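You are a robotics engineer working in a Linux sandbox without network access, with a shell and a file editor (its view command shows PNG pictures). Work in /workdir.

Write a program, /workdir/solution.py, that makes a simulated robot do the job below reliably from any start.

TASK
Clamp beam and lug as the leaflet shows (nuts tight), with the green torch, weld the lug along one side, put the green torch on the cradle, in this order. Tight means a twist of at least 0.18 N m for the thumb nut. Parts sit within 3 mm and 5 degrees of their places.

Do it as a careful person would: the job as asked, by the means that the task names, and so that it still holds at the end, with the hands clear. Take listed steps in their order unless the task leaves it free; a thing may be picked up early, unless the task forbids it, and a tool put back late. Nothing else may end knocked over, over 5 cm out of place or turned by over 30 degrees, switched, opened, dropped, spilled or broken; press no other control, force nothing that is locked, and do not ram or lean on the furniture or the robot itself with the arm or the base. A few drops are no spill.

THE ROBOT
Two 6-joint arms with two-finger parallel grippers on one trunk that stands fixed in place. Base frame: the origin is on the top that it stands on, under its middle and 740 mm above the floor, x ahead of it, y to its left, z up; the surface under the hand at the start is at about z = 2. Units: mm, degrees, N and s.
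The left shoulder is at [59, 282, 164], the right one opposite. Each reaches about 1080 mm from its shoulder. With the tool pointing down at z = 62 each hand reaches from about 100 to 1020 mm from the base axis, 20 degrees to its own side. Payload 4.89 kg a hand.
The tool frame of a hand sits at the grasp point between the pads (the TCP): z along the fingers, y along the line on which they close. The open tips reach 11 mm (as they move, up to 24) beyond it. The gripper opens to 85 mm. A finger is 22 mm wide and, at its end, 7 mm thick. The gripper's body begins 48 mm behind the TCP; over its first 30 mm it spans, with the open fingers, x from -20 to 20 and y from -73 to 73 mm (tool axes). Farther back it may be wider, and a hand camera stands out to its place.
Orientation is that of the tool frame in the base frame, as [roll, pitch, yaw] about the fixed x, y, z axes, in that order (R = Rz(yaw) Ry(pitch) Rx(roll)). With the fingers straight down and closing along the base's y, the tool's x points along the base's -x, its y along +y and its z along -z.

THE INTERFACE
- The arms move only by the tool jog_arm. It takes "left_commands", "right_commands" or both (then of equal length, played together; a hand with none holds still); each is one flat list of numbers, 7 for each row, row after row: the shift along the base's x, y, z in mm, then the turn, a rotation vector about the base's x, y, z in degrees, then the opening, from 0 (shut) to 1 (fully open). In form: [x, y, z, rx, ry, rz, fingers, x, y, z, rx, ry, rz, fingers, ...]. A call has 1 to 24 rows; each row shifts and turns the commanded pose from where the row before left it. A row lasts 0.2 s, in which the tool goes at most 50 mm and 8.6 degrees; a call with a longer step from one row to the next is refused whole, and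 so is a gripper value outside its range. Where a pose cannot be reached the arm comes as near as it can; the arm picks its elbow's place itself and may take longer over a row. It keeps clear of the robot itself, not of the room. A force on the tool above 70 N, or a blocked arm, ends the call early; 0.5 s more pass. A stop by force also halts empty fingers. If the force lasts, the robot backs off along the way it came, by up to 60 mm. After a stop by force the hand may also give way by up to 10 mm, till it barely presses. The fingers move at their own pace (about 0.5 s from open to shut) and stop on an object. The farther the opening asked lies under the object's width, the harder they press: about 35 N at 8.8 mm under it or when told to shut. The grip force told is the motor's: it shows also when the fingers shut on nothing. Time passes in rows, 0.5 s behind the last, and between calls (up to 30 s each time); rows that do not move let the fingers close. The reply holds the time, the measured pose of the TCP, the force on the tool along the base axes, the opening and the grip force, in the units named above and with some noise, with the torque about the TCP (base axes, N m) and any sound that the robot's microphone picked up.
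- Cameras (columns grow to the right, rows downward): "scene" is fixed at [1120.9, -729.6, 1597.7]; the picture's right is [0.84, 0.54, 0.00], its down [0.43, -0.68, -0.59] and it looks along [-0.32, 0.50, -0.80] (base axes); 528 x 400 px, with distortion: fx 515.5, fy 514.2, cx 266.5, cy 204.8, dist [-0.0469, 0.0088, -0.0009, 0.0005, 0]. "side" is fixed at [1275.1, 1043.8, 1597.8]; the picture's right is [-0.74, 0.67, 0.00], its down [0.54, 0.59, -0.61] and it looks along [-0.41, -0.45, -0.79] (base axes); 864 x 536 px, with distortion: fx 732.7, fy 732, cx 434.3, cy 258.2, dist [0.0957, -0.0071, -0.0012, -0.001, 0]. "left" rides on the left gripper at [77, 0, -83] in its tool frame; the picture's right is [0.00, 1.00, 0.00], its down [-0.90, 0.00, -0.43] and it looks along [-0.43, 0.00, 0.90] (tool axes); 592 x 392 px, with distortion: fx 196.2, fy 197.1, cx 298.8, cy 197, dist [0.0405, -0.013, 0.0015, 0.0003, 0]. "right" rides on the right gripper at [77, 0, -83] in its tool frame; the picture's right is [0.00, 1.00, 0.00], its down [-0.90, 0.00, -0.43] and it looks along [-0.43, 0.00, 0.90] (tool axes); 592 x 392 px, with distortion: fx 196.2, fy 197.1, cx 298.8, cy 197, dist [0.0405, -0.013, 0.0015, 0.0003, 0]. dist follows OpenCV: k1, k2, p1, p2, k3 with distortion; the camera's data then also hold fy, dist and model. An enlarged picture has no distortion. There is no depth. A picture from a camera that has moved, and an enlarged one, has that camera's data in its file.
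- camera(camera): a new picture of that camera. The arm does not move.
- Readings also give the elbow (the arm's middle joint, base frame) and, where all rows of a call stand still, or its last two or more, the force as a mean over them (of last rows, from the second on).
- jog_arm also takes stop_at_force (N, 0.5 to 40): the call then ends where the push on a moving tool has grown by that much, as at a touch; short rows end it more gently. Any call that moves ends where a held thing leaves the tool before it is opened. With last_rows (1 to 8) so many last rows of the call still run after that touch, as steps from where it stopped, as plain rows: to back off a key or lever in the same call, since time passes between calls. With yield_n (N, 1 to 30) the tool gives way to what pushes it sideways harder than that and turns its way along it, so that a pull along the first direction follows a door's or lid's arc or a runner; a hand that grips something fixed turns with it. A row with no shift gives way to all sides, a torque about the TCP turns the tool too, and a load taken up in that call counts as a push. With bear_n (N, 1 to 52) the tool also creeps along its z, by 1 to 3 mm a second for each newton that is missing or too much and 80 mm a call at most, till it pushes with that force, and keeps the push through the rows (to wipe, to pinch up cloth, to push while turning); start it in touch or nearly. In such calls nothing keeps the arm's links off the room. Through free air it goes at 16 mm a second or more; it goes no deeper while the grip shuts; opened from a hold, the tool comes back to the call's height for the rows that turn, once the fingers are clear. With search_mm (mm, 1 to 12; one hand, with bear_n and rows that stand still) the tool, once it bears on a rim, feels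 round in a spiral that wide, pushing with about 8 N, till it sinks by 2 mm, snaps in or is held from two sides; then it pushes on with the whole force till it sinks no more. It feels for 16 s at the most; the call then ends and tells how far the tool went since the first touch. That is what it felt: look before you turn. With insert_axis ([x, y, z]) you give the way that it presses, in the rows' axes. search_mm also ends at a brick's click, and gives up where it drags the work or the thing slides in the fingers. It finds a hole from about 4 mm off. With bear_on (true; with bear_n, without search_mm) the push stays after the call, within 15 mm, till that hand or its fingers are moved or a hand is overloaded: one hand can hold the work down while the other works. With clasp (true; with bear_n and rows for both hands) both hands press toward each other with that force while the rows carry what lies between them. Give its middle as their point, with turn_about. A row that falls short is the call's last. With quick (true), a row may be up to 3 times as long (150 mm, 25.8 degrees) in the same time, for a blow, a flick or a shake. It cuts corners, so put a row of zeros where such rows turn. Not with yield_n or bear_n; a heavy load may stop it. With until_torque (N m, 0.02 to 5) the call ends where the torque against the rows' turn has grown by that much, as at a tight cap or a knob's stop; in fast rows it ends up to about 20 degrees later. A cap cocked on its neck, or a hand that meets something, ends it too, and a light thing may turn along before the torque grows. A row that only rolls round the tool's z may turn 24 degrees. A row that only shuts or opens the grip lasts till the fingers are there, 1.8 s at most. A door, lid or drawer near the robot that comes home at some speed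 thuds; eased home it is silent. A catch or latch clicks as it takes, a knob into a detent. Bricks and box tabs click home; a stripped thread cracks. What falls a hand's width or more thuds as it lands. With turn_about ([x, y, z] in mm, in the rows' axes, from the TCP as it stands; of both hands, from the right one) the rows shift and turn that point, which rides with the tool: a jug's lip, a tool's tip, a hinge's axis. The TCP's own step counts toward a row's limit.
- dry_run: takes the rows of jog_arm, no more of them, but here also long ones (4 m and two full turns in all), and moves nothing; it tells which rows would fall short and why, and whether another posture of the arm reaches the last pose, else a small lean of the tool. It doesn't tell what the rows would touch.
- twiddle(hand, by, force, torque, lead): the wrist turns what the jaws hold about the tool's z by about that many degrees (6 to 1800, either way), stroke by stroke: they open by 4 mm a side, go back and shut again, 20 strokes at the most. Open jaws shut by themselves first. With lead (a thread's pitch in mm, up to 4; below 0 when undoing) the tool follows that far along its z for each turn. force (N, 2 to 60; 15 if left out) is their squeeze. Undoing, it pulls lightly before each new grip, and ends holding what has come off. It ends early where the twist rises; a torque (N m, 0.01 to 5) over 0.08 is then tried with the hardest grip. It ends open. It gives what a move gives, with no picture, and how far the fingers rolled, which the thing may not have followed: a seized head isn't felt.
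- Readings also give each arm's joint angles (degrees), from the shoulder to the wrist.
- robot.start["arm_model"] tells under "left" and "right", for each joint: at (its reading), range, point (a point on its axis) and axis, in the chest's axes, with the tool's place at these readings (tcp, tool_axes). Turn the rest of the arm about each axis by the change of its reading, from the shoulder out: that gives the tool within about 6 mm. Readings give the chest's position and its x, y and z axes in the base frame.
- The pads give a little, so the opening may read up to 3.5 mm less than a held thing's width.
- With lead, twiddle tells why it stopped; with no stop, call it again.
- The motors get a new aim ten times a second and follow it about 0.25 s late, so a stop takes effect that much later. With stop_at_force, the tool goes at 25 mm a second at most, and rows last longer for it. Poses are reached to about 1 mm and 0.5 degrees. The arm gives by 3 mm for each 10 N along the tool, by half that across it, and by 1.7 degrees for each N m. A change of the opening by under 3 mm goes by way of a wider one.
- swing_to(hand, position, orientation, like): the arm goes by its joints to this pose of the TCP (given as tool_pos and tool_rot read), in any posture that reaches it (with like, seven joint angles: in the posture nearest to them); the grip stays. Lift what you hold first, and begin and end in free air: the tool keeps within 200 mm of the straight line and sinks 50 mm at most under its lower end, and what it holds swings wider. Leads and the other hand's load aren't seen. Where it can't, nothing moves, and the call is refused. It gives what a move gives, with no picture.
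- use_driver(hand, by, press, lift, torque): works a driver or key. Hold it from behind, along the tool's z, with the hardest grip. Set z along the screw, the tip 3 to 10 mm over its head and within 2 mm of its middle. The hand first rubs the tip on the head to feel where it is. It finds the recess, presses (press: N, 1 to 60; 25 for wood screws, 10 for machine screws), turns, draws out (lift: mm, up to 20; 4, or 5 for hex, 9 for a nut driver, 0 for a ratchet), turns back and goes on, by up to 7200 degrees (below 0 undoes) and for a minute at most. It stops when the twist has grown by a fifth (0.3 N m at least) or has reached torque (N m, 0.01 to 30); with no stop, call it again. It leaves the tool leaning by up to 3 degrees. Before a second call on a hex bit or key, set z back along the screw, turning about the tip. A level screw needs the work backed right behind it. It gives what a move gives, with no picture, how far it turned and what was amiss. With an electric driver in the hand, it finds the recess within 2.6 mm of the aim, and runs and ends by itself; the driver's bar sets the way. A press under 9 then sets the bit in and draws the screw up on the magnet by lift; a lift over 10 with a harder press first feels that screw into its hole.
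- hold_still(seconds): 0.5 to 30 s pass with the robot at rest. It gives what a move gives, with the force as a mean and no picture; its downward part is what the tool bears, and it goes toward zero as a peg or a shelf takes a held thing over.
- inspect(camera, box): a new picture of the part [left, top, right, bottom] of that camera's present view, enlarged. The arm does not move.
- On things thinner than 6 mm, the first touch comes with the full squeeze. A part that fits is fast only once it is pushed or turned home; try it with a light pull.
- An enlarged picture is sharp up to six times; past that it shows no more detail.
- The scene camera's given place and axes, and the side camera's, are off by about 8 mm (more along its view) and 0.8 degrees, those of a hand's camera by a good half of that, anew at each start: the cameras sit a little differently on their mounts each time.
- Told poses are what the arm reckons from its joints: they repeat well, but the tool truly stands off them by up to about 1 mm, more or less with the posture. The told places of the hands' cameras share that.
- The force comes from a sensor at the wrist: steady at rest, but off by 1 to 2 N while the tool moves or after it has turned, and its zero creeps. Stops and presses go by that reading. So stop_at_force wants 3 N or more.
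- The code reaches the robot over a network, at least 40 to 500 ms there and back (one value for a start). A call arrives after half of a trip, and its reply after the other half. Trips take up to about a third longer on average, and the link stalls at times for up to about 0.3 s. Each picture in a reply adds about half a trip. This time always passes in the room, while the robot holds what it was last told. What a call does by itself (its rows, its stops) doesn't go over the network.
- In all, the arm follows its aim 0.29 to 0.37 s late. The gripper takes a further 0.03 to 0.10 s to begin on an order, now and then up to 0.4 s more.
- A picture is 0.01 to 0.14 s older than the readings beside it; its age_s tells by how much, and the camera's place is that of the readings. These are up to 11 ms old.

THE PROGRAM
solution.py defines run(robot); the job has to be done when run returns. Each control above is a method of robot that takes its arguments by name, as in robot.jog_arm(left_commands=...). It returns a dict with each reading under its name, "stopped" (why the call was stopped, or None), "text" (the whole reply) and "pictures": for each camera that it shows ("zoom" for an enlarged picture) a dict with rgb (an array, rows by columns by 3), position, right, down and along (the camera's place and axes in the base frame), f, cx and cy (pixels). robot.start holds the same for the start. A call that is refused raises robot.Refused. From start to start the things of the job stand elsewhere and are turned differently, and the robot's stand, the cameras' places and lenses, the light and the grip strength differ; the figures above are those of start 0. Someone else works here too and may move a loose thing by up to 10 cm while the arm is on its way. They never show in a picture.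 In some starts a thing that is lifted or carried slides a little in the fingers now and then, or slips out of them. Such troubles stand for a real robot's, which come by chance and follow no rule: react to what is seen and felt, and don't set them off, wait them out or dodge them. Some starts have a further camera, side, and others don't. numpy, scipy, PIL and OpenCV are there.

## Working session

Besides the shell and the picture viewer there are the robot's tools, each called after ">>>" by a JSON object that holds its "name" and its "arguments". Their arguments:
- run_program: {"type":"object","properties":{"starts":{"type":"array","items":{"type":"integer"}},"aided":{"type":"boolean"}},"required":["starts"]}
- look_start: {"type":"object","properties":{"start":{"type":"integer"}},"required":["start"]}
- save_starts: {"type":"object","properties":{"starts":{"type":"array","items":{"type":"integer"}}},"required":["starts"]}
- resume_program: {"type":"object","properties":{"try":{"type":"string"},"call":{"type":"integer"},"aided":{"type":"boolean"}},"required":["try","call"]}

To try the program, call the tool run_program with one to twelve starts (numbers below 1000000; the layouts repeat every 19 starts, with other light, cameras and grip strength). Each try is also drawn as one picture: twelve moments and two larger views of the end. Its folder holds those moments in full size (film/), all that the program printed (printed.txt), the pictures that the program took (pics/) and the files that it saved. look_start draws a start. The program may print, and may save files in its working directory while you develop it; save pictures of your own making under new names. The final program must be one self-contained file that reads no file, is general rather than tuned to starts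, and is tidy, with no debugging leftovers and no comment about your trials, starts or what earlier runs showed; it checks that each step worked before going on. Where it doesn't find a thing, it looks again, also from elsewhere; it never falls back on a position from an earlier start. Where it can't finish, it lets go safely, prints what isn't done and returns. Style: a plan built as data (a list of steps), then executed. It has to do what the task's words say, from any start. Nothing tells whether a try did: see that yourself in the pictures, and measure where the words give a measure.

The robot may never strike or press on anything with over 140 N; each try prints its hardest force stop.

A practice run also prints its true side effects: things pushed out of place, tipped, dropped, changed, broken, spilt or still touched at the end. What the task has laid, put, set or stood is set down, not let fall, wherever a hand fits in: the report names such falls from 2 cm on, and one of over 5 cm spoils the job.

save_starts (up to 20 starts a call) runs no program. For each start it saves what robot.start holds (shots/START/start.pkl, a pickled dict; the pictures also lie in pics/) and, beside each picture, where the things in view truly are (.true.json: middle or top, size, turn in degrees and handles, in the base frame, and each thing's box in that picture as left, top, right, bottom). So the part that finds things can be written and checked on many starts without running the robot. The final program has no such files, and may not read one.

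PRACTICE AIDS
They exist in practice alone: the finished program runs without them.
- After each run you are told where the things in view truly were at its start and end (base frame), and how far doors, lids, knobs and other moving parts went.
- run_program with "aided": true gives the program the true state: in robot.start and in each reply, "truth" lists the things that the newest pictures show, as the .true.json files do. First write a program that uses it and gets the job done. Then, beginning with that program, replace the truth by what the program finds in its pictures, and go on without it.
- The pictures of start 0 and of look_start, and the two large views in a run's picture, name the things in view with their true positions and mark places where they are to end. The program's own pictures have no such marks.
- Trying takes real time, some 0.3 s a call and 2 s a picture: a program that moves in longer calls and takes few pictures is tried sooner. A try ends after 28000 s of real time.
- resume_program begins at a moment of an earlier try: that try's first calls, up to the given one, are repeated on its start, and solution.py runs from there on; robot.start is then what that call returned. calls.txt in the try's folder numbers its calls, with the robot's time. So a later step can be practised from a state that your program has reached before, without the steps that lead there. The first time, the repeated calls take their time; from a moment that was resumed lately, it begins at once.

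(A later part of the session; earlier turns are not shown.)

```bash
cd /workdir && cat src/e_arm.py dev/lib0.py dev/kin.py dev/draw.py dev/sum.py
```

```text
# ---------------------------------------------------------------- the arms

FULL_OPENING = 85
UPPER_ARM, FOREARM, WRIST, HAND = 425, 392, 100, 242
SHOULDER_ASIDE, ELBOW_ASIDE, WRIST_ASIDE = 138, 7, 134
REST_JOINTS = np.array([2, -22, 92, 70, 90, 2.0])
POINTING_DOWN = np.diag([-1.0, 1, -1])


def tip_reach(opening):
    """How far the finger tips stand out beyond the TCP."""
    return np.sqrt(57.15 ** 2 - (opening / 2 - 4.9) ** 2) - 32


def hand_balls(opening):
    """Balls (x, y, z, radius) in the tool frame that make up the hand; the last three are its camera."""
    pad, tip = opening / 2, tip_reach(opening)
    finger = [(x, pad + 3.7, tip - back, 3.7) for x in (-7.3, 0, 7.3) for back in (3.7, 11, 19, 27, 34)]
    finger += [(x, pad + y, tip - 1, 1) for x in (-10, 10) for y in (1, 6)]
    for x in (-5, 5):
        finger += [(x, pad + 8, tip - 27, 7), (x, pad + 11, tip - 39, 9), (x, pad + 21, tip - 50, 11),
                   (x, pad / 2 + 40, tip / 2 - 61, 11), (x, 50 + pad / 5, -66 - pad / 2, 12),
                   (2 * x, pad / 2 + 11, tip / 2 - 61, 10)]
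    finger = np.array(finger)
    body = [(0, 12, -100, 38), (0, -12, -100, 38), (0, 0, -135, 42), (0, 0, -175, 42),
            (55, 0, -120, 22), (83, 9, -96, 28), (83, -9, -96, 28)]
    return np.vstack([finger, finger * [1, -1, 1, 1], body])


def chain(start, end, radius, count):
    shares = np.linspace(0, 1, count)[:, None]
    centres = start[:, None] + shares * (end - start)[:, None]
    return np.concatenate([centres, np.full((*centres.shape[:2], 1), radius)], axis=2)


def ball_gaps(a, b):
    """The narrowest gap between two sets of balls, for each posture."""
    between = np.linalg.norm(a[..., :, None, :3] - b[..., None, :, :3], axis=-1)
    return (between - a[..., :, None, 3] - b[..., None, :, 3]).min((-2, -1))


class Arm:
    """One arm's geometry and newest readings. The left arm is worked out as a mirrored right arm."""

    SHOULDER_BALLS, UPPER_BALLS, LINK_BALLS = 3, 14, 35

    def __init__(self, side, start):
        model = start["arm_model"][side]
        self.side = side
        self.base = np.add(start["chest position"], model["point"][0])
        self.mirror = np.array([1, 1 if side == "right" else -1, 1])
        limits = np.delete(model["range"], 2, axis=0)
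        self.low = np.maximum(limits[:, 0] + 4, [-55, -50, 22, 15, 28, -180])
        self.high = np.minimum(limits[:, 1] - 4, [75, 80, 148, 190, 152, 180])
        self.held = None
        self.read(start)
        self.asked_opening = min(self.opening, FULL_OPENING)

    def read(self, reply):
        def reading(name):
            return np.array(reply[f"{self.side}_{name}"], float)

        self.pose = pose(reading("tool_pos"), Rotation.from_euler("xyz", reading("tool_rot"), degrees=True).as_matrix())
        self.force, self.torque = reading("contact_force"), reading("wrist_torque")
        self.opening, self.squeeze = float(reading("opening")), float(reading("grasp_force"))
        self.joints = self.joints_for(self.pose)[0]

    def joints_for(self, frames):
        """Joint angles, elbow up, for tool poses; NaN where out of reach."""
        frames = np.reshape(frames, (-1, 4, 4))
        tool_x, tool_z = frames[:, :3, 0] * self.mirror, frames[:, :3, 2] * self.mirror
        wrist = (frames[:, :3, 3] - self.base) * self.mirror - HAND * tool_z
        with np.errstate(invalid="ignore"):
            swing = np.arctan2(wrist[:, 1], wrist[:, 0]) - np.arcsin(WRIST_ASIDE / np.hypot(*wrist[:, :2].T))
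            ahead = np.outer(np.cos(swing), X) + np.outer(np.sin(swing), Y)
            lean = np.arccos(np.clip(np.sum(tool_z * np.cross(Z, ahead), axis=1), -1, 1))
            pitch = np.arctan2(-np.sum(tool_z * ahead, axis=1), -tool_z[:, 2])
            out, up = np.sum(wrist * ahead, axis=1) - WRIST * np.cos(pitch), wrist[:, 2] + WRIST * np.sin(pitch)
            elbow = np.arccos((out ** 2 + up ** 2 - UPPER_ARM ** 2 - FOREARM ** 2) / (2 * UPPER_ARM * FOREARM))
        lift = np.arctan2(out, up) - np.arctan2(FOREARM * np.sin(elbow), UPPER_ARM + FOREARM * np.cos(elbow))
        back = np.outer(np.sin(pitch), Z) - np.cos(pitch)[:, None] * ahead
        roll = np.arctan2(np.sum(tool_x * np.cross(tool_z, back), axis=1), np.sum(tool_x * back, axis=1))
        return np.degrees(np.column_stack([swing, lift, elbow, lift + elbow - pitch, lean, roll]))

    def allows(self, joints):
        return np.all((joints >= self.low) & (joints <= self.high), axis=-1)

    def posture(self, joints):
        """Tool poses and the balls of the links, from the shoulder out, for rows of joint angles."""
        swing, lift, elbow, bend, lean, roll = np.radians(np.reshape(joints, (-1, 6))).T[..., None]
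        ahead = np.cos(swing) * X + np.sin(swing) * Y
        aside = np.cross(Z, ahead)
        upper = UPPER_ARM * (np.sin(lift) * ahead + np.cos(lift) * Z)
        fore = upper + FOREARM * (np.sin(lift + elbow) * ahead + np.cos(lift + elbow) * Z)
        pitch = lift + elbow - bend
        back = np.sin(pitch) * Z - np.cos(pitch) * ahead
        wrist = fore + WRIST_ASIDE * aside - WRIST * back
        tool_z = np.cos(lean) * aside - np.sin(lean) * (np.sin(pitch) * ahead + np.cos(pitch) * Z)
        tool_x = np.cos(roll) * back + np.sin(roll) * np.cross(tool_z, back)
        balls = np.concatenate([chain(100 * aside, 160 * aside, 61, 2),
                                chain(SHOULDER_ASIDE * aside, upper + SHOULDER_ASIDE * aside, 52, 12),
                                chain(upper + 20 * aside, upper + 140 * aside, 60, 3),
                                chain(upper + ELBOW_ASIDE * aside, fore + ELBOW_ASIDE * aside, 42, 10),
                                chain(fore - 15 * aside, fore + 90 * aside, 45, 3),
                                chain(wrist + 115 * back, wrist + 40 * back, 45, 3),
                                chain(wrist - 18 * tool_z, wrist + 25 * tool_z, 45, 2)], axis=1)
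        balls[..., :3] = balls[..., :3] * self.mirror + self.base
        frames = np.tile(np.eye(4), (len(balls), 1, 1))
        frames[:, :3, 3] = (wrist + HAND * tool_z) * self.mirror + self.base
        frames[:, :3, 0], frames[:, :3, 2] = tool_x * self.mirror, tool_z * self.mirror
        frames[:, :3, 1] = np.cross(frames[:, :3, 2], frames[:, :3, 0])
        return frames, balls

    def balls(self, joints=None, opening=None, held=None):
        """The links, the hand and a held thing (posed in the tool frame) as balls, for each row of joint angles."""
        frames, links = self.posture(self.joints if joints is None else joints)
        hand = hand_balls(self.opening if opening is None else opening)
        if held is not None:
            points = apply(held.pose, held.solid.points[::max(1, len(held.solid.points) // 150)])
            hand = np.vstack([hand, np.pad(points, ((0, 0), (0, 1)))])
        placed = np.tile(hand, (len(frames), 1, 1))
        placed[..., :3] = hand[:, :3] @ frames[:, :3, :3].transpose(0, 2, 1) + frames[:, None, :3, 3]
        return np.concatenate([links, placed], axis=1)


def room_around(balls, things, horizon=40):
    """How far each ball is from the bench and from the things, up to the horizon."""
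    flat = balls.reshape(-1, 4)
    room = np.minimum(flat[:, 2] - flat[:, 3], horizon)
    for thing in things:
        local = apply(inverse(thing.pose), flat[:, :3])
        beyond = np.maximum(thing.solid.lows.min(0) - local, local - thing.solid.highs.max(0)).max(1)
        near = np.flatnonzero(beyond - flat[:, 3] < room)
        room[near] = np.minimum(room[near], thing.solid.distance(local[near]) - flat[near, 3])
    return room.reshape(balls.shape[:-1])
import numpy as np, pickle, cv2
from scipy.spatial.transform import Rotation as Rot
def rpy(r): return Rot.from_euler('xyz', r, degrees=True).as_matrix()
def rv(v): return Rot.from_rotvec(np.radians(v)).as_matrix()
DOWN=np.diag([-1.,1,-1])
CAMP=np.array([77.,0,-82.5]); CAMA=np.array([-0.43,0,0.9028])
class Arm:
    def __init__(s, robot, side):
        s.r=robot; s.side=side; s.sync(robot.start); s.g=min(1,robot.start[side+'_opening']/85)
    def sync(s, rep):
        s.p=np.array(rep[s.side+'_tool_pos'],float); s.R=rpy(rep[s.side+'_tool_rot']); s.rep=rep
    def move(s,p=None,R=None,g=None,step=45,turn=8,hold=0,**kw):
        p=s.p if p is None else np.array(p,float); R=s.R if R is None else R
        if g is not None: s.g=g
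        d=p-s.p; w=np.degrees(Rot.from_matrix(R@s.R.T).as_rotvec())
        n=int(max(1,np.ceil(np.linalg.norm(d)/step),np.ceil(np.linalg.norm(w)/turn)))
        rows=[[*(d/n),*(w/n),s.g]]*n+[[0,0,0,0,0,0,s.g]]*hold
        for i in range(0,len(rows),24):
            rep=s.r.jog_arm(**{s.side+'_commands':[float(x) for r in rows[i:i+24] for x in r]},**kw)
            if rep['stopped']:
                print('STOP',rep['stopped']); s.sync(rep); return rep
        s.p=p; s.R=R; s.rep=rep
        return rep
    def lookat(s,X,R,dist):
        c=np.array(X)-R@CAMA*dist
        return s.move(c-R@CAMP,R,hold=1)
def proj(p,X):
    d=np.array(X)-p['position']; z=d@p['along']
    return p['cx']+p['f']*(d@p['right'])/z, p['cy']+p['f']*(d@p['down'])/z, z
def zoom(robot,cam,p,X,rad):
    u,v,z=proj(p,X); h=p['f']*rad/z; H,W=p['rgb'].shape[:2]; w=h*W/H
    return robot.inspect(camera=cam,box=[float(u-w),float(v-h),float(u+w),float(v+h)])
CAMR=np.array([[0,1,0],[-0.9028,0,-0.43],[-0.43,0,0.9028]])
def campic(A):
    M=CAMR@A.R.T
    return dict(position=A.p+A.R@CAMP,right=M[0],down=M[1],along=M[2],f=196.2,cx=298.8,cy=197.0,rgb=np.zeros((392,592,3)))
LOG=[]
def snap(A,tag,X,R,dist,rad):
    A.lookat(X,R,dist)
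    rep=A.r.hold_still(seconds=0.5)
    r=zoom(A.r,A.side,campic(A),X,rad)
    LOG.append(dict(tag=tag,side=A.side,pic=r['pictures']['zoom'],rep={k:v for k,v in rep.items() if k.startswith(A.side)},cmd=(A.p,A.R)))
    print(tag,np.round(A.p),rep[A.side+'_tool_pos'],rep[A.side+'_joint angles'])
def tool(yaw,tilt=0,roll=0): return rv([0,0,yaw])@rv([roll,0,0])@rv([0,-tilt,0])@DOWN
import pickle,time
t=time.time()
for f in ('a_geometry','b_models','c_vision','d_search','e_arm'): exec(open(f'/workdir/src/{f}.py').read())
print(time.time()-t,[len(s.points) for s in (PLATE,SHOE,BEAM,STRAP,NUT,LUG,TORCH,CRADLE,LEAFLET)])
exec(open('/workdir/dev/draw.py').read())
st=pickle.load(open('shots/15/start.pkl','rb')); A={s:Arm(s,st) for s in ('left','right')}
E=[]
for e in pickle.load(open('runs/004_start15/log.pkl','rb')):
    a=A[e['side']]; a.read(e['rep']); q=np.delete(e['rep'][a.side+'_joint angles'],2)
    E.append([*(a.joints-q),*gap(a.posture(a.joints)[0][0],a.pose)])
print(np.abs(E).max(0),np.median(np.abs(E),0))
ims=[]
for s in (15,6):
    st=pickle.load(open(f'shots/{s}/start.pkl','rb')); A={s:Arm(s,st) for s in ('left','right')}
    B=np.vstack([a.balls()[0] for a in A.values()])
    for c in ('side','scene','left'):
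        v=View(c,st['pictures'][c],np.eye(4),B); im=v.rgb[...,::-1].copy()
        m=cv2.resize(np.uint8(np.isfinite(v.robot_depth)),None,fx=4,fy=4,interpolation=cv2.INTER_NEAREST)
        cv2.drawContours(im,cv2.findContours(m,cv2.RETR_LIST,cv2.CHAIN_APPROX_NONE)[0],-1,(0,0,255),1)
        t=time.time(); g=standing_guesses([v],PLATE,[PLATE_TOP],180,3); print(s,c,time.time()-t,g[0][:2,3],heading(g[0])); ims.append(im)
sheet(ims,sc=0.8)
np.set_printoptions(precision=2,suppress=True,linewidth=160)
def draw(v,things,others=(),sc=1,label=''):
    im=cv2.resize(v.rgb[...,::-1],None,fx=sc,fy=sc,interpolation=cv2.INTER_CUBIC).copy()
    for t in things:
        i=v.visible_edges(t,[*things,*others])
        if not len(i): continue
        px,_=v.project(apply(t.pose,t.solid.points[i]))
        _,_,m,c,ps=v.match_edges(t,i,0.8)
        for p,ok in zip(px,(np.abs(m)<np.maximum(0.8,1.1*ps))&(c>0.25)):
            cv2.circle(im,tuple((((p+0.5)*sc-0.5)*16).round().astype(int)),14,(0,255,0) if ok else (0,0,255),-1,cv2.LINE_AA,4)
    cv2.putText(im,label,(4,14),0,0.5,(255,0,255),1)
    return im
def sheet(ims,cols=3,out='/workdir/dev/t.png',sc=1):
    H=min(i.shape[0] for i in ims); W=int(H*1.51)
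    o=[]
    for i in ims:
        k=min(H/i.shape[0],W/i.shape[1])*sc
        if abs(k-1)>0.02: i=cv2.resize(i,None,fx=k,fy=k,interpolation=cv2.INTER_AREA)
        c=np.zeros((int(H*sc),int(W*sc),3),np.uint8); i=i[:c.shape[0],:c.shape[1]]; c[:i.shape[0],:i.shape[1]]=i; o.append(c)
    while len(o)%cols: o.append(o[0]*0)
    cv2.imwrite(out,np.vstack([np.hstack(o[i:i+cols]) for i in range(0,len(o),cols)]))
def tri(obs):
    A=np.zeros((3,3));b=np.zeros(3)
    for v,p in obs:
        d=v.ray(np.array(p,float)); M=np.eye(3)-np.outer(d,d); A+=M;b+=M@v.pose[:3,3]
    return np.linalg.solve(A,b)
def onz(v,p,z):
    d=v.ray(np.array(p,float)); return v.pose[:3,3]+d*(z-v.pose[2,3])/d[2]
import json,glob,pickle
for s in range(19):
    st=pickle.load(open(f'shots/{s}/start.pkl','rb'))
    print('START',s, st['left_tool_pos'],st['right_tool_pos'],st['chest position'], list(st['pictures']))
    seen={}
    for f in glob.glob(f'shots/{s}/pics/*.true.json'):
        for t in json.load(open(f))['things']:
            seen[(t['name'],tuple(t.get('centre',t.get('top'))))]=t
    for k,t in sorted(seen.items()):
        print('   ',k[0],k[1],t.get('size'),t.get('yaw'),t.get('tilt'),t.get('foot_top_z'), t.get('axis',''))
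```

```bash
cd /workdir && python dev/sum.py | head -60; cat shots/0/pics/*side*.true.json | head -c 3000; python -c "
import pickle
st=pickle.load(open('shots/0/start.pkl','rb'))
for k,v in st.items():
    if k=='pictures':
        for c,p in v.items(): print(c,{a:(b if a!='rgb' else b.shape) for a,b in p.items()})
    else: print(k,str(v)[:1500])
"
```

```text
START 0 [653.6, 281.7, 272.0] [384.8, 53.0, 355.6] [0.1, 0.0, 163.9] ['scene', 'right', 'left', 'side']
    beam shoe (377.0, 31.0, 30.0) [60.0, 68.0, 116.0] -69.0 90 [0.0, 60.0] 
    beam shoe (649.0, 154.0, 30.0) [60.0, 68.0, 116.0] -83.0 90 [0.0, 60.0] 
    cradle (553.0, 582.0, 69.0) [80.0, 300.0] 115.0 None None 
    forked strap (589.0, -181.0, 30.0) [114.0, 41.0, 58.0] 104.0 23 [-19.0, 79.0] 
    forked strap (667.0, -41.0, 30.0) [114.0, 41.0, 58.0] 172.0 23 [-19.0, 79.0] 
    green torch (553.0, 582.0, 63.0) [30.0, 259.0, 75.0] 115.0 0 [25.0, 101.0] 
    green torch trigger (551.0, 602.0, 85.0) None None None None [0.42, -0.91, 0.0]
    leaflet (214.0, -113.0, 133.0) [420.0, 193.0, 265.0] 87.0 0 [0.0, 265.0] 
    lifting lug (390.0, 510.0, 49.0) [64.0, 6.0, 82.0] 90.0 0 [8.0, 90.0] 
    narrow beam (673.0, 254.0, 40.0) [200.0, 46.0, 80.0] 107.0 0 [0.0, 80.0] 
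    thumb nut (572.0, 469.0, 9.0) [29.0, 29.0, 17.0] 76.0 0 [0.0, 17.0] 
    thumb nut (655.0, 498.0, 9.0) [29.0, 29.0, 17.0] -53.0 0 [0.0, 17.0] 
START 1 [653.7, 281.8, 272.4] [474.2, -22.2, 282.1] [-0.0, -0.0, 164.1] ['scene', 'right', 'left', 'side']
    beam shoe (596.0, -191.0, 59.0) [60.0, 68.0, 116.0] 103.0 4 [-1.0, 119.0] 
    beam shoe (675.0, -179.0, 54.0) [60.0, 68.0, 116.0] -176.0 20 [-10.0, 119.0] 
    cradle (553.0, 582.0, 69.0) [80.0, 300.0] 115.0 None None 
    forked strap (376.0, 45.0, 24.0) [114.0, 41.0, 58.0] -29.0 10 [-14.0, 62.0] 
    forked strap (474.0, -102.0, 47.0) [114.0, 41.0, 58.0] -83.0 0 [18.0, 76.0] 
    green torch (553.0, 582.0, 63.0) [30.0, 259.0, 75.0] 115.0 0 [25.0, 101.0] 
    green torch trigger (551.0, 602.0, 85.0) None None None None [0.42, -0.91, 0.0]
    leaflet (173.0, -66.0, 133.0) [420.0, 193.0, 265.0] 85.0 0 [0.0, 265.0] 
    lifting lug (390.0, 510.0, 49.0) [64.0, 6.0, 82.0] 90.0 0 [8.0, 90.0] 
    narrow beam (644.0, 142.0, 40.0) [200.0, 46.0, 80.0] 108.0 0 [0.0, 80.0] 
    thumb nut (683.0, 303.0, 9.0) [29.0, 29.0, 17.0] -129.0 0 [0.0, 17.0] 
    thumb nut (707.0, 404.0, 9.0) [29.0, 29.0, 17.0] 6.0 0 [0.0, 17.0] 
START 2 [288.4, 260.9, 323.7] [474.6, -12.5, 320.6] [0.1, -0.0, 164.0] ['scene', 'right', 'left', 'side']
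    beam shoe (409.0, -149.0, 59.0) [60.0, 68.0, 116.0] 39.0 3 [-1.0, 120.0] 
    beam shoe (619.0, -331.0, 30.0) [60.0, 68.0, 116.0] -148.0 90 [0.0, 60.0] 
    bench welder switch (296.0, 682.0, 188.0) None None None None [-1.0, 0.0, 0.0]
    cradle (553.0, 482.0, 69.0) [80.0, 300.0] 115.0 None None 
    forked strap (365.0, 12.0, 24.0) [114.0, 41.0, 58.0] -88.0 10 [-14.0, 62.0] 
    forked strap (652.0, -63.0, 24.0) [114.0, 41.0, 58.0] -12.0 10 [-14.0, 62.0] 
    green torch (553.0, 482.0, 63.0) [30.0, 259.0, 75.0] 115.0 0 [25.0, 101.0] 
    green torch trigger (551.0, 502.0, 85.0) None None None None [0.42, -0.91, 0.0]
    leaflet (187.0, -142.0, 133.0) [420.0, 193.0, 265.0] 90.0 0 [0.0, 265.0] 
    lifting lug (390.0, 410.0, 49.0) [64.0, 6.0, 82.0] 90.0 0 [8.0, 90.0] 
    narrow beam (632.0, 192.0, 40.0) [200.0, 46.0, 80.0] 90.0 0 [0.0, 80.0] 
    thumb nut (650.0, 351.0, 9.0) [29.0, 29.0, 17.0] -50.0 0 [0.0, 17.0] 
    thumb nut (711.0, 336.0, 9.0) [29.0, 29.0, 17.0] 136.0 0 [0.0, 17.0] 
    weld card (191.0, 230.0, 84.0) [270.0, 117.0, 169.0] 90.0 0 [0.0, 169.0] 
START 3 [653.4, 281.5, 272.4] [475.4, 12.5, 286.7] [0.0, -0.1, 164.0] ['scene', 'right', 'left', 'side']
    beam shoe (610.0, -119.0, 61.0) [60.0, 68.0, 116.0] 90.0 0 [3.0, 119.0] 
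    beam shoe (614.0, 105.0, 33.0) [60.0, 68.0, 116.0] -160.0 92 [-3.0, 69.0] 
    cradle (553.0, 582.0, 69.0) [80.0, 300.0] 115.0 None None 
    forked strap (395.0, -105.0, 24.0) [114.0, 41.0, 58.0] -113.0 10 [-14.0, 62.0] 
    forked strap (539.0, -123.0, 47.0) [114.0, 41.0, 58.0] -92.0 0 [18.0, 76.0] 
    green torch (553.0, 582.0, 63.0) [30.0, 259.0, 75.0] 115.0 0 [25.0, 101.0] 
    green torch trigger (551.0, 602.0, 85.0) None None None None [0.42, -0.91, 0.0]
    leaflet (197.0, -92.0, 133.0) [420.0, 193.0, 265.0] 101.0 0 [0.0, 265.0] 
    lifting lug (390.0, 510.0, 49.0) [64.0, 6.0, 82.0] 90.0 0 [8.0, 90.0] 
    narrow beam (669.0, 273.0, 40.0) [200.0, 46.0, 80.0] -107.0 0 [0.0, 80.0] 
    thumb nut (554.0, 479.0, 9.0) [29.0, 29.0, 17.0] 109.0 0 [0.0, 17.0] 
    thumb nut (695.0, 109.0, 9.0) [29.0, 29.0, 17.0] 125.0 0 [0.0, 17.0] 
START 4 [282.4, 266.7, 331.8] [474.1, 14.0, 316.4] [0.1, -0.0, 164.0] ['scene', 'right', 'left', 'side']
    beam shoe (659.0, -260.0, 61.0) [60.0, 68.0, 116.0] 174.0 0 [3.0, 119.0] 
    beam shoe (671.0, -70.0, 60.0) [60.0, 68.0, 116.0] -74.0 4 [-1.0, 120.0] 
    bench welder switch (296.0, 682.0, 188.0) None None None None [-1.0, 0.0, 0.0]
    cradle (553.0, 482.0, 69.0) [80.0, 300.0] 115.0 None None 
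    forked strap (374.0, -47.0, 24.0) [114.0, 41.0, 58.0] -72.0 10 [-14.0, 62.0] 
{"time_s": 0.0, "things": [{"name": "beam shoe", "centre": [377.0, 31.0, 30.0], "size": [60.0, 68.0, 116.0], "yaw": -69.0, "tilt": 90, "foot_top_z": [0.0, 60.0], "box": [429, 211, 448, 228]}, {"name": "forked strap", "centre": [589.0, -181.0, 30.0], "size": [114.0, 41.0, 58.0], "yaw": 104.0, "tilt": 23, "foot_top_z": [-19.0, 79.0], "box": [302, 200, 345, 228]}, {"name": "beam shoe", "centre": [649.0, 154.0, 30.0], "size": [60.0, 68.0, 116.0], "yaw": -83.0, "tilt": 90, "foot_top_z": [0.0, 60.0], "box": [358, 273, 400, 306]}, {"name": "forked strap", "centre": [667.0, -41.0, 30.0], "size": [114.0, 41.0, 58.0], "yaw": 172.0, "tilt": 23, "foot_top_z": [-19.0, 79.0], "box": [308, 241, 355, 271]}, {"name": "narrow beam", "centre": [673.0, 254.0, 40.0], "size": [200.0, 46.0, 80.0], "yaw": 107.0, "tilt": 0, "foot_top_z": [0.0, 80.0], "box": [361, 293, 441, 357]}, {"name": "lifting lug", "centre": [390.0, 510.0, 49.0], "size": [64.0, 6.0, 82.0], "yaw": 90.0, "tilt": 0, "foot_top_z": [8.0, 90.0], "box": [543, 308, 566, 338]}, {"name": "thumb nut", "centre": [655.0, 498.0, 9.0], "size": [29.0, 29.0, 17.0], "yaw": -53.0, "tilt": 0, "foot_top_z": [0.0, 17.0], "box": [468, 384, 481, 397]}, {"name": "thumb nut", "centre": [572.0, 469.0, 9.0], "size": [29.0, 29.0, 17.0], "yaw": 76.0, "tilt": 0, "foot_top_z": [0.0, 17.0], "box": [485, 356, 497, 368]}, {"name": "green torch", "centre": [553.0, 582.0, 63.0], "size": [30.0, 259.0, 75.0], "yaw": 115.0, "tilt": 0, "foot_top_z": [25.0, 101.0], "box": [512, 339, 550, 423]}, {"name": "cradle", "top": [553.0, 582.0, 69.0], "size": [80.0, 300.0], "yaw": 115.0}, {"name": "leaflet", "centre": [214.0, -113.0, 133.0], "size": [420.0, 193.0, 265.0], "yaw": 87.0, "tilt": 0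, "foot_top_z": [0.0, 265.0], "box": [369, 54, 505, 224]}, {"name": "green torch trigger", "centre": [551.0, 602.0, 85.0], "handles": [[550.0, 605.0, 85.0]], "moves": "slides", "axis": [0.42, -0.91, 0.0], "now": -0.0, "shut_open": [0.0, 5.0], "box": [537, 371, 544, 386]}]}stopped None
text clock: 0.0
left_tool_pos: [653.6, 281.7, 272.0]
left_tool_rot: [180.0, 0.1, -180.0]
left_contact_force: [0.0, 0.0, 0.0]
left_wrist_torque: [0.0, 0.0, 0.0]
left_opening: 85.2
left_grasp_force: 0.0
left_joint angles: [0.4, 14.6, 0.0, 84.4, 99.1, 90.0, 0.4]
left_elbow: [166.9, 412.0, 574.9]
right_tool_pos: [384.8, 53.0, 355.6]
right_tool_rot: [180.0, 0.0, -180.0]
right_contact_force: [0.0, 0.0, 0.0]
right_wrist_torque: [0.0, 0.0, 0.0]
right_opening: 85.2
right_grasp_force: 0.1
right_joint angles: [42.0, 8.9, 0.0, 79.0, 88.0, 90.0, 42.0]
right_elbow: [103.9, -371.1, 584.0]
chest position: [0.1, 0.0, 163.9]
chest axes: [[1.0, 0.0, 0.0], [0.0, 1.0, 0.0], [0.0, 0.0, 1.0]]
clock 0.0
left_tool_pos [653.6, 281.7, 272.0]
left_tool_rot [180.0, 0.1, -180.0]
left_contact_force [0.0, 0.0, 0.0]
left_wrist_torque [0.0, 0.0, 0.0]
left_opening 85.2
left_grasp_force 0.0
left_joint angles [0.4, 14.6, 0.0, 84.4, 99.1, 90.0, 0.4]
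left_elbow [166.9, 412.0, 574.9]
right_tool_pos [384.8, 53.0, 355.6]
right_tool_rot [180.0, 0.0, -180.0]
right_contact_force [0.0, 0.0, 0.0]
right_wrist_torque [0.0, 0.0, 0.0]
right_opening 85.2
right_grasp_force 0.1
right_joint angles [42.0, 8.9, 0.0, 79.0, 88.0, 90.0, 42.0]
right_elbow [103.9, -371.1, 584.0]
chest position [0.1, 0.0, 163.9]
chest axes [[1.0, 0.0, 0.0], [0.0, 1.0, 0.0], [0.0, 0.0, 1.0]]
scene {'position': array([1120.9, -729.6, 1597.7]), 'right': array([0.8412, 0.5408, 0.    ]), 'down': array([ 0.435 , -0.6767, -0.5941]), 'along': array([-0.3212,  0.4997, -0.8044]), 'f': 515.5, 'cx': 266.5, 'cy': 204.8, 'fy': 514.2, 'dist': array([-0.0469,  0.0088, -0.0009,  0.0005,  0.    ]), 'model': 'radial', 'age_s': 0.124, 'rgb': (400, 528, 3)}
right {'position': array([307.9,  53.2, 438.1]), 'right': array([7.e-04, 1.e+00, 0.e+00]), 'down': array([ 9.029e-01, -7.000e-04,  4.300e-01]), 'along': array([ 4.300e-01, -2.000e-04, -9.029e-01]), 'f': 196.2, 'cx': 298.8, 'cy': 197.0, 'fy': 197.1, 'dist': array([ 0.0405, -0.013 ,  0.0015,  0.0003,  0.    ]), 'model': 'radial', 'age_s': 0.107, 'rgb': (392, 592, 3)}
left {'position': array([576.4, 282. , 354.5]), 'right': array([1.8e-03, 1.0e+00, 4.0e-04]), 'down': array([ 0.9025, -0.0018,  0.4307]), 'along': array([ 4.307e-01, -5.000e-04, -9.025e-01]), 'f': 196.2, 'cx': 298.8, 'cy': 197.0, 'fy': 197.1, 'dist': array([ 0.0405, -0.013 ,  0.0015,  0.0003,  0.    ]), 'model': 'radial', 'age_s': 0.107, 'rgb': (392, 592, 3)}
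side {'position': array([1275.1, 1043.8, 1597.8]), 'right': array([-0.7379,  0.6749,  0.    ]), 'down': array([ 0.5351,  0.5851, -0.6094]), 'along': array([-0.4113, -0.4497, -0.7929]), 'f': 732.7, 'cx': 434.3, 'cy': 258.2, 'fy': 732.0, 'dist': array([ 0.0957, -0.0071, -0.0012, -0.001 ,  0.    ]), 'model': 'radial', 'age_s': 0.113, 'rgb': (536, 864, 3)}
arm_model {'left': {'at': [0.42, 14.58, 0.0, 84.42, 99.05, 90.03, 0.39], 'range': [[-170.0, 170.0], [-95.0, 112.0], [0.0, 0.0], [2.0, 164.0], [-66.0, 273.0], [-170.0, 170.0], [-175.0, 175.0]], 'point': [[60.0, 420.0, 0.0], [59.0, 282.0, 0.0], [59.0, 282.0, 0.0], [166.9, 412.2, 411.3], [554.1, 409.4, 350.0], [553.2, 282.4, 350.0], [653.3, 281.7, 250.1]], 'axis': [[0.0, 0.0, -1.0], [0.0073, 1.0, 0.0], [0.0, 0.0, 0.0], [0.0073, 1.0, 0.0], [-0.0073, -1.0, 0.0], [1.0, -0.0073, 0.0009], [-0.0009, -0.0006, 1.0]], 'slides': [False, False, False, False, False, False, False], 'tcp': [653.4, 281.8, 108.1], 'tool_axes': [[-1.0, 0.0006, -0.0009], [0.0006, 1.0, 0.0006], [0.0009, 0.0006, -1.0]]}, 'right': {'at': [42.04, 8.95, 0.0, 79.03, 88.0, 90.01, 42.02], 'range': [[-170.0, 170.0], [-95.0, 112.0], [0.0, 0.0], [2.0, 164.0], [-66.0, 273.0], [-170.0, 170.0], [-175.0, 175.0]], 'point': [[60.0, -420.0, 0.0], [-32.4, -317.5, 0.0], [-32.4, -317.5, 0.0], [104.4, -370.5, 419.9], [395.3, -108.2, 433.7], [310.3, -13.9, 433.7], [384.6, 53.1, 333.8]], 'axis': [[0.0, 0.0, 1.0], [-0.6697, 0.7427, 0.0], [0.0, 0.0, 0.0], [-0.6697, 0.7427, 0.0], [0.6697, -0.7427, 0.0], [-0.7427, -0.6697, -0.0005], [0.0005, 0.0001, -1.0]], 'slides': [False, False, False, False, False, False, False], 'tcp': [384.7, 53.1, 191.8], 'tool_axes': [[-1.0, -0.0003, -0.0005], [-0.0003, 1.0, 0.0001], [0.0005, 0.0001, -1.0]]}}Traceback (most recent call last):
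  File "/workdir/dev/sum.py", line 10, in <module>
    print('   ',k[0],k[1],t.get('size'),t.get('yaw'),t.get('tilt'),t.get('foot_top_z'), t.get('axis',''))
    ~~~~~^^^^^^^^^^^^^^^^^^^^^^^^^^^^^^^^^^^^^^^^^^^^^^^^^^^^^^^^^^^^^^^^^^^^^^^^^^^^^^^^^^^^^^^^^^^^^^^^
BrokenPipeError: [Errno 32] Broken pipe
```

View /workdir/start0/pics/000_side.png

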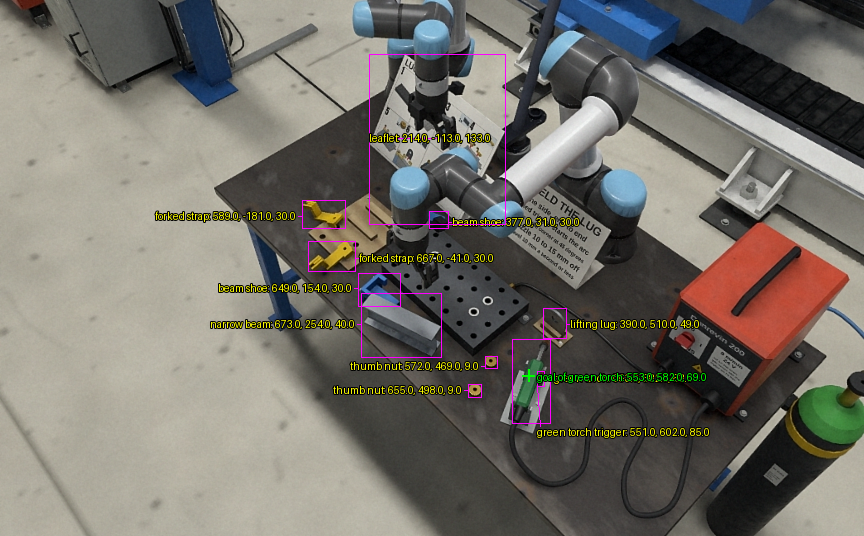

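View /workdir/start0/pics/000_scene.png

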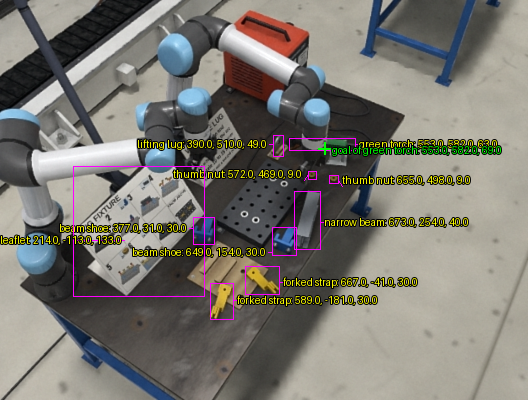

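```bash
cd /workdir && ls runs/002_start0/pics runs/003_start2/pics | head -80; cat runs/005_start5/printed.txt | head -80; cat solution.py | tail -50
```

```text
runs/002_start0/pics:
000_left.json
000_left.png
000_right.json
000_right.png
000_scene.json
000_scene.png
000_side.json
000_side.png
001_zoom.json
001_zoom.png
002_zoom.json
002_zoom.png
003_zoom.json
003_zoom.png
004_zoom.json
004_zoom.png
005_zoom.json
005_zoom.png
006_zoom.json
006_zoom.png

runs/003_start2/pics:
000_left.json
000_left.png
000_right.json
000_right.png
000_scene.json
000_scene.png
000_side.json
000_side.png
006_right.json
006_right.png
007_zoom.json
007_zoom.png
008_zoom.json
008_zoom.png
009_zoom.json
009_zoom.png
010_zoom.json
010_zoom.png
011_zoom.json
011_zoom.png
012_zoom.json
012_zoom.png
013_zoom.json
013_zoom.png
014_zoom.json
014_zoom.png
015_zoom.json
015_zoom.png
[-14.9, 2.2, 0.0, 97.7, 99.9, 90.1, -14.9] [('weld card', [210.0, 330.0, 84.0], 95.0, 0, None)]
[-20.9, 2.1, 0.0, 97.7, 100.0, 90.0, -20.9] [('weld card', [223.0, 337.0, 84.0], 96.0, 0, None)]
[-24.9, 2.1, 0.0, 97.7, 100.0, 90.0, -24.9] [('weld card', [231.0, 342.0, 84.0], 97.0, 0, None)]
[-28.9, 2.1, 0.0, 97.8, 100.0, 90.0, -29.0] [('weld card', [239.0, 347.0, 84.0], 98.0, 0, None)]
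[-32.9, 2.1, 0.0, 97.8, 100.0, 90.0, -32.9] [('weld card', [247.0, 351.0, 84.0], 99.0, 0, None)]
torch [604. 606. 283.] [603.3, 605.7, 282.4] [-31.2, 25.1, 0.0, 65.6, 65.8, 92.6, -5.7]
torch [561. 621. 283.] [560.8, 620.7, 282.3] [-46.9, 5.7, 0.0, 94.3, 90.1, 67.0, 66.2]
torch [615. 505. 263.] [614.6, 504.8, 262.9] [-18.2, 10.1, 0.0, 91.6, 100.5, 99.8, 96.7]
torch [646. 440. 204.] [645.5, 439.6, 203.9] [-2.5, 23.7, 0.0, 84.9, 93.6, 122.1, 117.0]
torch [526. 458. 231.] [526.7, 458.0, 231.2] [-10.1, -5.4, 0.0, 119.5, 127.2, 111.7, 57.4]
torch [474. 545. 254.] [473.1, 544.3, 253.2] [-36.7, -17.7, 0.0, 123.6, 120.6, 86.9, -11.3]
torch [685. 528. 243.] [684.6, 528.2, 242.0] [-16.6, 28.0, 0.0, 68.6, 82.7, 104.2, 135.3]
[('green torch', [553.0, 582.0, 63.0], 115.0, 0, None), ('green torch trigger', [551.0, 602.0, 85.0], None, None, -0.0), ('green torch lead', [533.0, 824.0, 17.0], None, None, None), ('weld card', [269.0, 362.0, 84.0], 100.0, 0, None)]
44 44.5 0.0 [-0.5, 0.0, -0.5] ['clock: 43.8'] [('green torch', [553.0, 582.0, 63.0], 115.0, 0, None), ('green torch trigger', [551.0, 602.0, 85.0], None, None, -0.0), ('green torch lead', [533.0, 824.0, 17.0], None, None, None)]
38 38.5 0.1 [0.0, -0.1, -0.5] ['clock: 45.5'] [('green torch', [553.0, 582.0, 63.0], 115.0, 0, None), ('green torch trigger', [551.0, 602.0, 85.0], None, None, -0.0), ('green torch lead', [533.0, 824.0, 17.0], None, None, None)]
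34.5 35.2 1.3 [0.1, -0.3, -0.3] ['clock: 47.2'] [('green torch', [553.0, 582.0, 63.0], 115.0, 0, None), ('green torch trigger', [552.0, 601.0, 85.0], None, None, 1.3), ('green torch lead', [533.0, 824.0, 17.0], None, None, None)]
STOP stopped in row 5 (left hand): the held thing left the tool; the commanded pose is now the measured one
31 32.5 3.4 [0.0, -1.6, 0.3] ['clock: 49.2', 'heard: click, click', 'stopped in row 5 (left hand): the held thing left the tool; the commanded pose is now the measured one'] [('green torch', [552.0, 583.0, 63.0], 115.0, 0, None), ('green torch trigger', [552.0, 600.0, 85.0], None, None, 3.8), ('green torch lead', [533.0, 824.0, 17.0], None, None, None)]
27.5 31.2 12.4 [1.4, -2.1, 0.2] ['clock: 51.1'] [('green torch', [552.0, 583.0, 63.0], 115.0, 0, None), ('green torch trigger', [553.0, 599.0, 85.0], None, None, 5.0), ('green torch lead', [533.0, 824.0, 17.0], None, None, None)]
24 30.8 22.7 [0.0, -4.3, 2.4] ['clock: 52.9'] [('green torch', [552.0, 583.0, 63.0], 115.0, 0, None), ('green torch trigger', [552.0, 598.0, 85.0], None, None, 5.0), ('green torch lead', [533.0, 824.0, 17.0], None, None, None)]
20 30.8 22.6 [0.8, -4.6, 0.5] ['clock: 54.6'] [('green torch', [552.0, 583.0, 63.0], 115.0, 0, None), ('green torch trigger', [552.0, 598.0, 85.0], None, None, 5.0), ('green torch lead', [533.0, 824.0, 17.0], None, None, None)]
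[('green torch', [553.0, 581.0, 63.0], 115.0, 0, None), ('green torch trigger', [551.0, 601.0, 85.0], None, None, -0.0), ('green torch lead', [533.0, 824.0, 17.0], None, None, None), ('weld card', [269.0, 362.0, 84.0], 100.0, 0, None)]
                print('STOP',rep['stopped']); s.sync(rep); return rep
        s.p=p; s.R=R; s.rep=rep
        return rep
    def lookat(s,X,R,dist):
        c=np.array(X)-R@CAMA*dist
        return s.move(c-R@CAMP,R,hold=1)
def proj(p,X):
    d=np.array(X)-p['position']; z=d@p['along']
    return p['cx']+p['f']*(d@p['right'])/z, p['cy']+p['f']*(d@p['down'])/z, z
def zoom(robot,cam,p,X,rad):
    u,v,z=proj(p,X); h=p['f']*rad/z; H,W=p['rgb'].shape[:2]; w=h*W/H
    return robot.inspect(camera=cam,box=[float(u-w),float(v-h),float(u+w),float(v+h)])
CAMR=np.array([[0,1,0],[-0.9028,0,-0.43],[-0.43,0,0.9028]])
def campic(A):
    M=CAMR@A.R.T
    return dict(position=A.p+A.R@CAMP,right=M[0],down=M[1],along=M[2],f=196.2,cx=298.8,cy=197.0,rgb=np.zeros((392,592,3)))
LOG=[]
def snap(A,tag,X,R,dist,rad):
    A.lookat(X,R,dist)
    rep=A.r.hold_still(seconds=0.5)
    r=zoom(A.r,A.side,campic(A),X,rad)
    LOG.append(dict(tag=tag,side=A.side,pic=r['pictures']['zoom'],rep={k:v for k,v in rep.items() if k.startswith(A.side)},cmd=(A.p,A.R)))
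    print(tag,np.round(A.p),rep[A.side+'_tool_pos'],rep[A.side+'_joint angles'])
def tool(yaw,tilt=0,roll=0): return rv([0,0,yaw])@rv([roll,0,0])@rv([0,-tilt,0])@DOWN
def tr(r,*names):
    return [(t['name'],t.get('centre'),t.get('yaw'),t.get('tilt'),t.get('now')) for t in r.get('truth',[]) if any(n in t['name'] for n in names)]
def run(robot):
    B=Arm(robot,'left')
    for az in (0,6,10,14,18):
        a=np.radians(az)
        r=B.move([60+520*np.cos(a),420+520*np.sin(a),280],hold=1)
        c=robot.camera(camera='side')
        print(r['left_joint angles'],tr(c,'card'))
    T=[553,582,63]
    for yaw,tilt,roll in ((25,-25,0),(115,-25,0),(115,10,0),(115,35,0),(70,25,0),(25,15,0),(150,20,0)):
        snap(B,'torch',[575,592,70],tool(yaw,tilt,roll),320,90)
        r=zoom(robot,'left',campic(B),[470,543,55],55); LOG.append(dict(LOG[-1],tag='nozzle',pic=r['pictures']['zoom']))
    B.move([557.5,588,250],tool(25))
    B.move([557.5,588,160],g=0.7,hold=2)
    c=robot.camera(camera='left'); LOG.append(dict(tag='pre',pic=c['pictures']['left']))
    r=B.move([557.5,588,95],step=10,stop_at_force=10,hold=1)
    c=robot.camera(camera='left'); LOG.append(dict(tag='pre',pic=c['pictures']['left']))
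    c=zoom(robot,'side',robot.start['pictures']['side'],T,130); print(tr(c,'card','torch'))
    pickle.dump(LOG,open('log.pkl','wb'))
    for w in (44,38,34.5,31,27.5,24,20):
        r=B.move(g=w/85,hold=4)
        c=robot.camera(camera='left')
        print(w,r['left_opening'],r['left_grasp_force'],r['left_contact_force'],[l for l in r['text'].split('\n') if not l.startswith(('left','right','chest'))],tr(c,'torch'))
    B.move(g=0.7,hold=3)
    c=robot.camera(camera='side');print(tr(c,'card','torch'))
```

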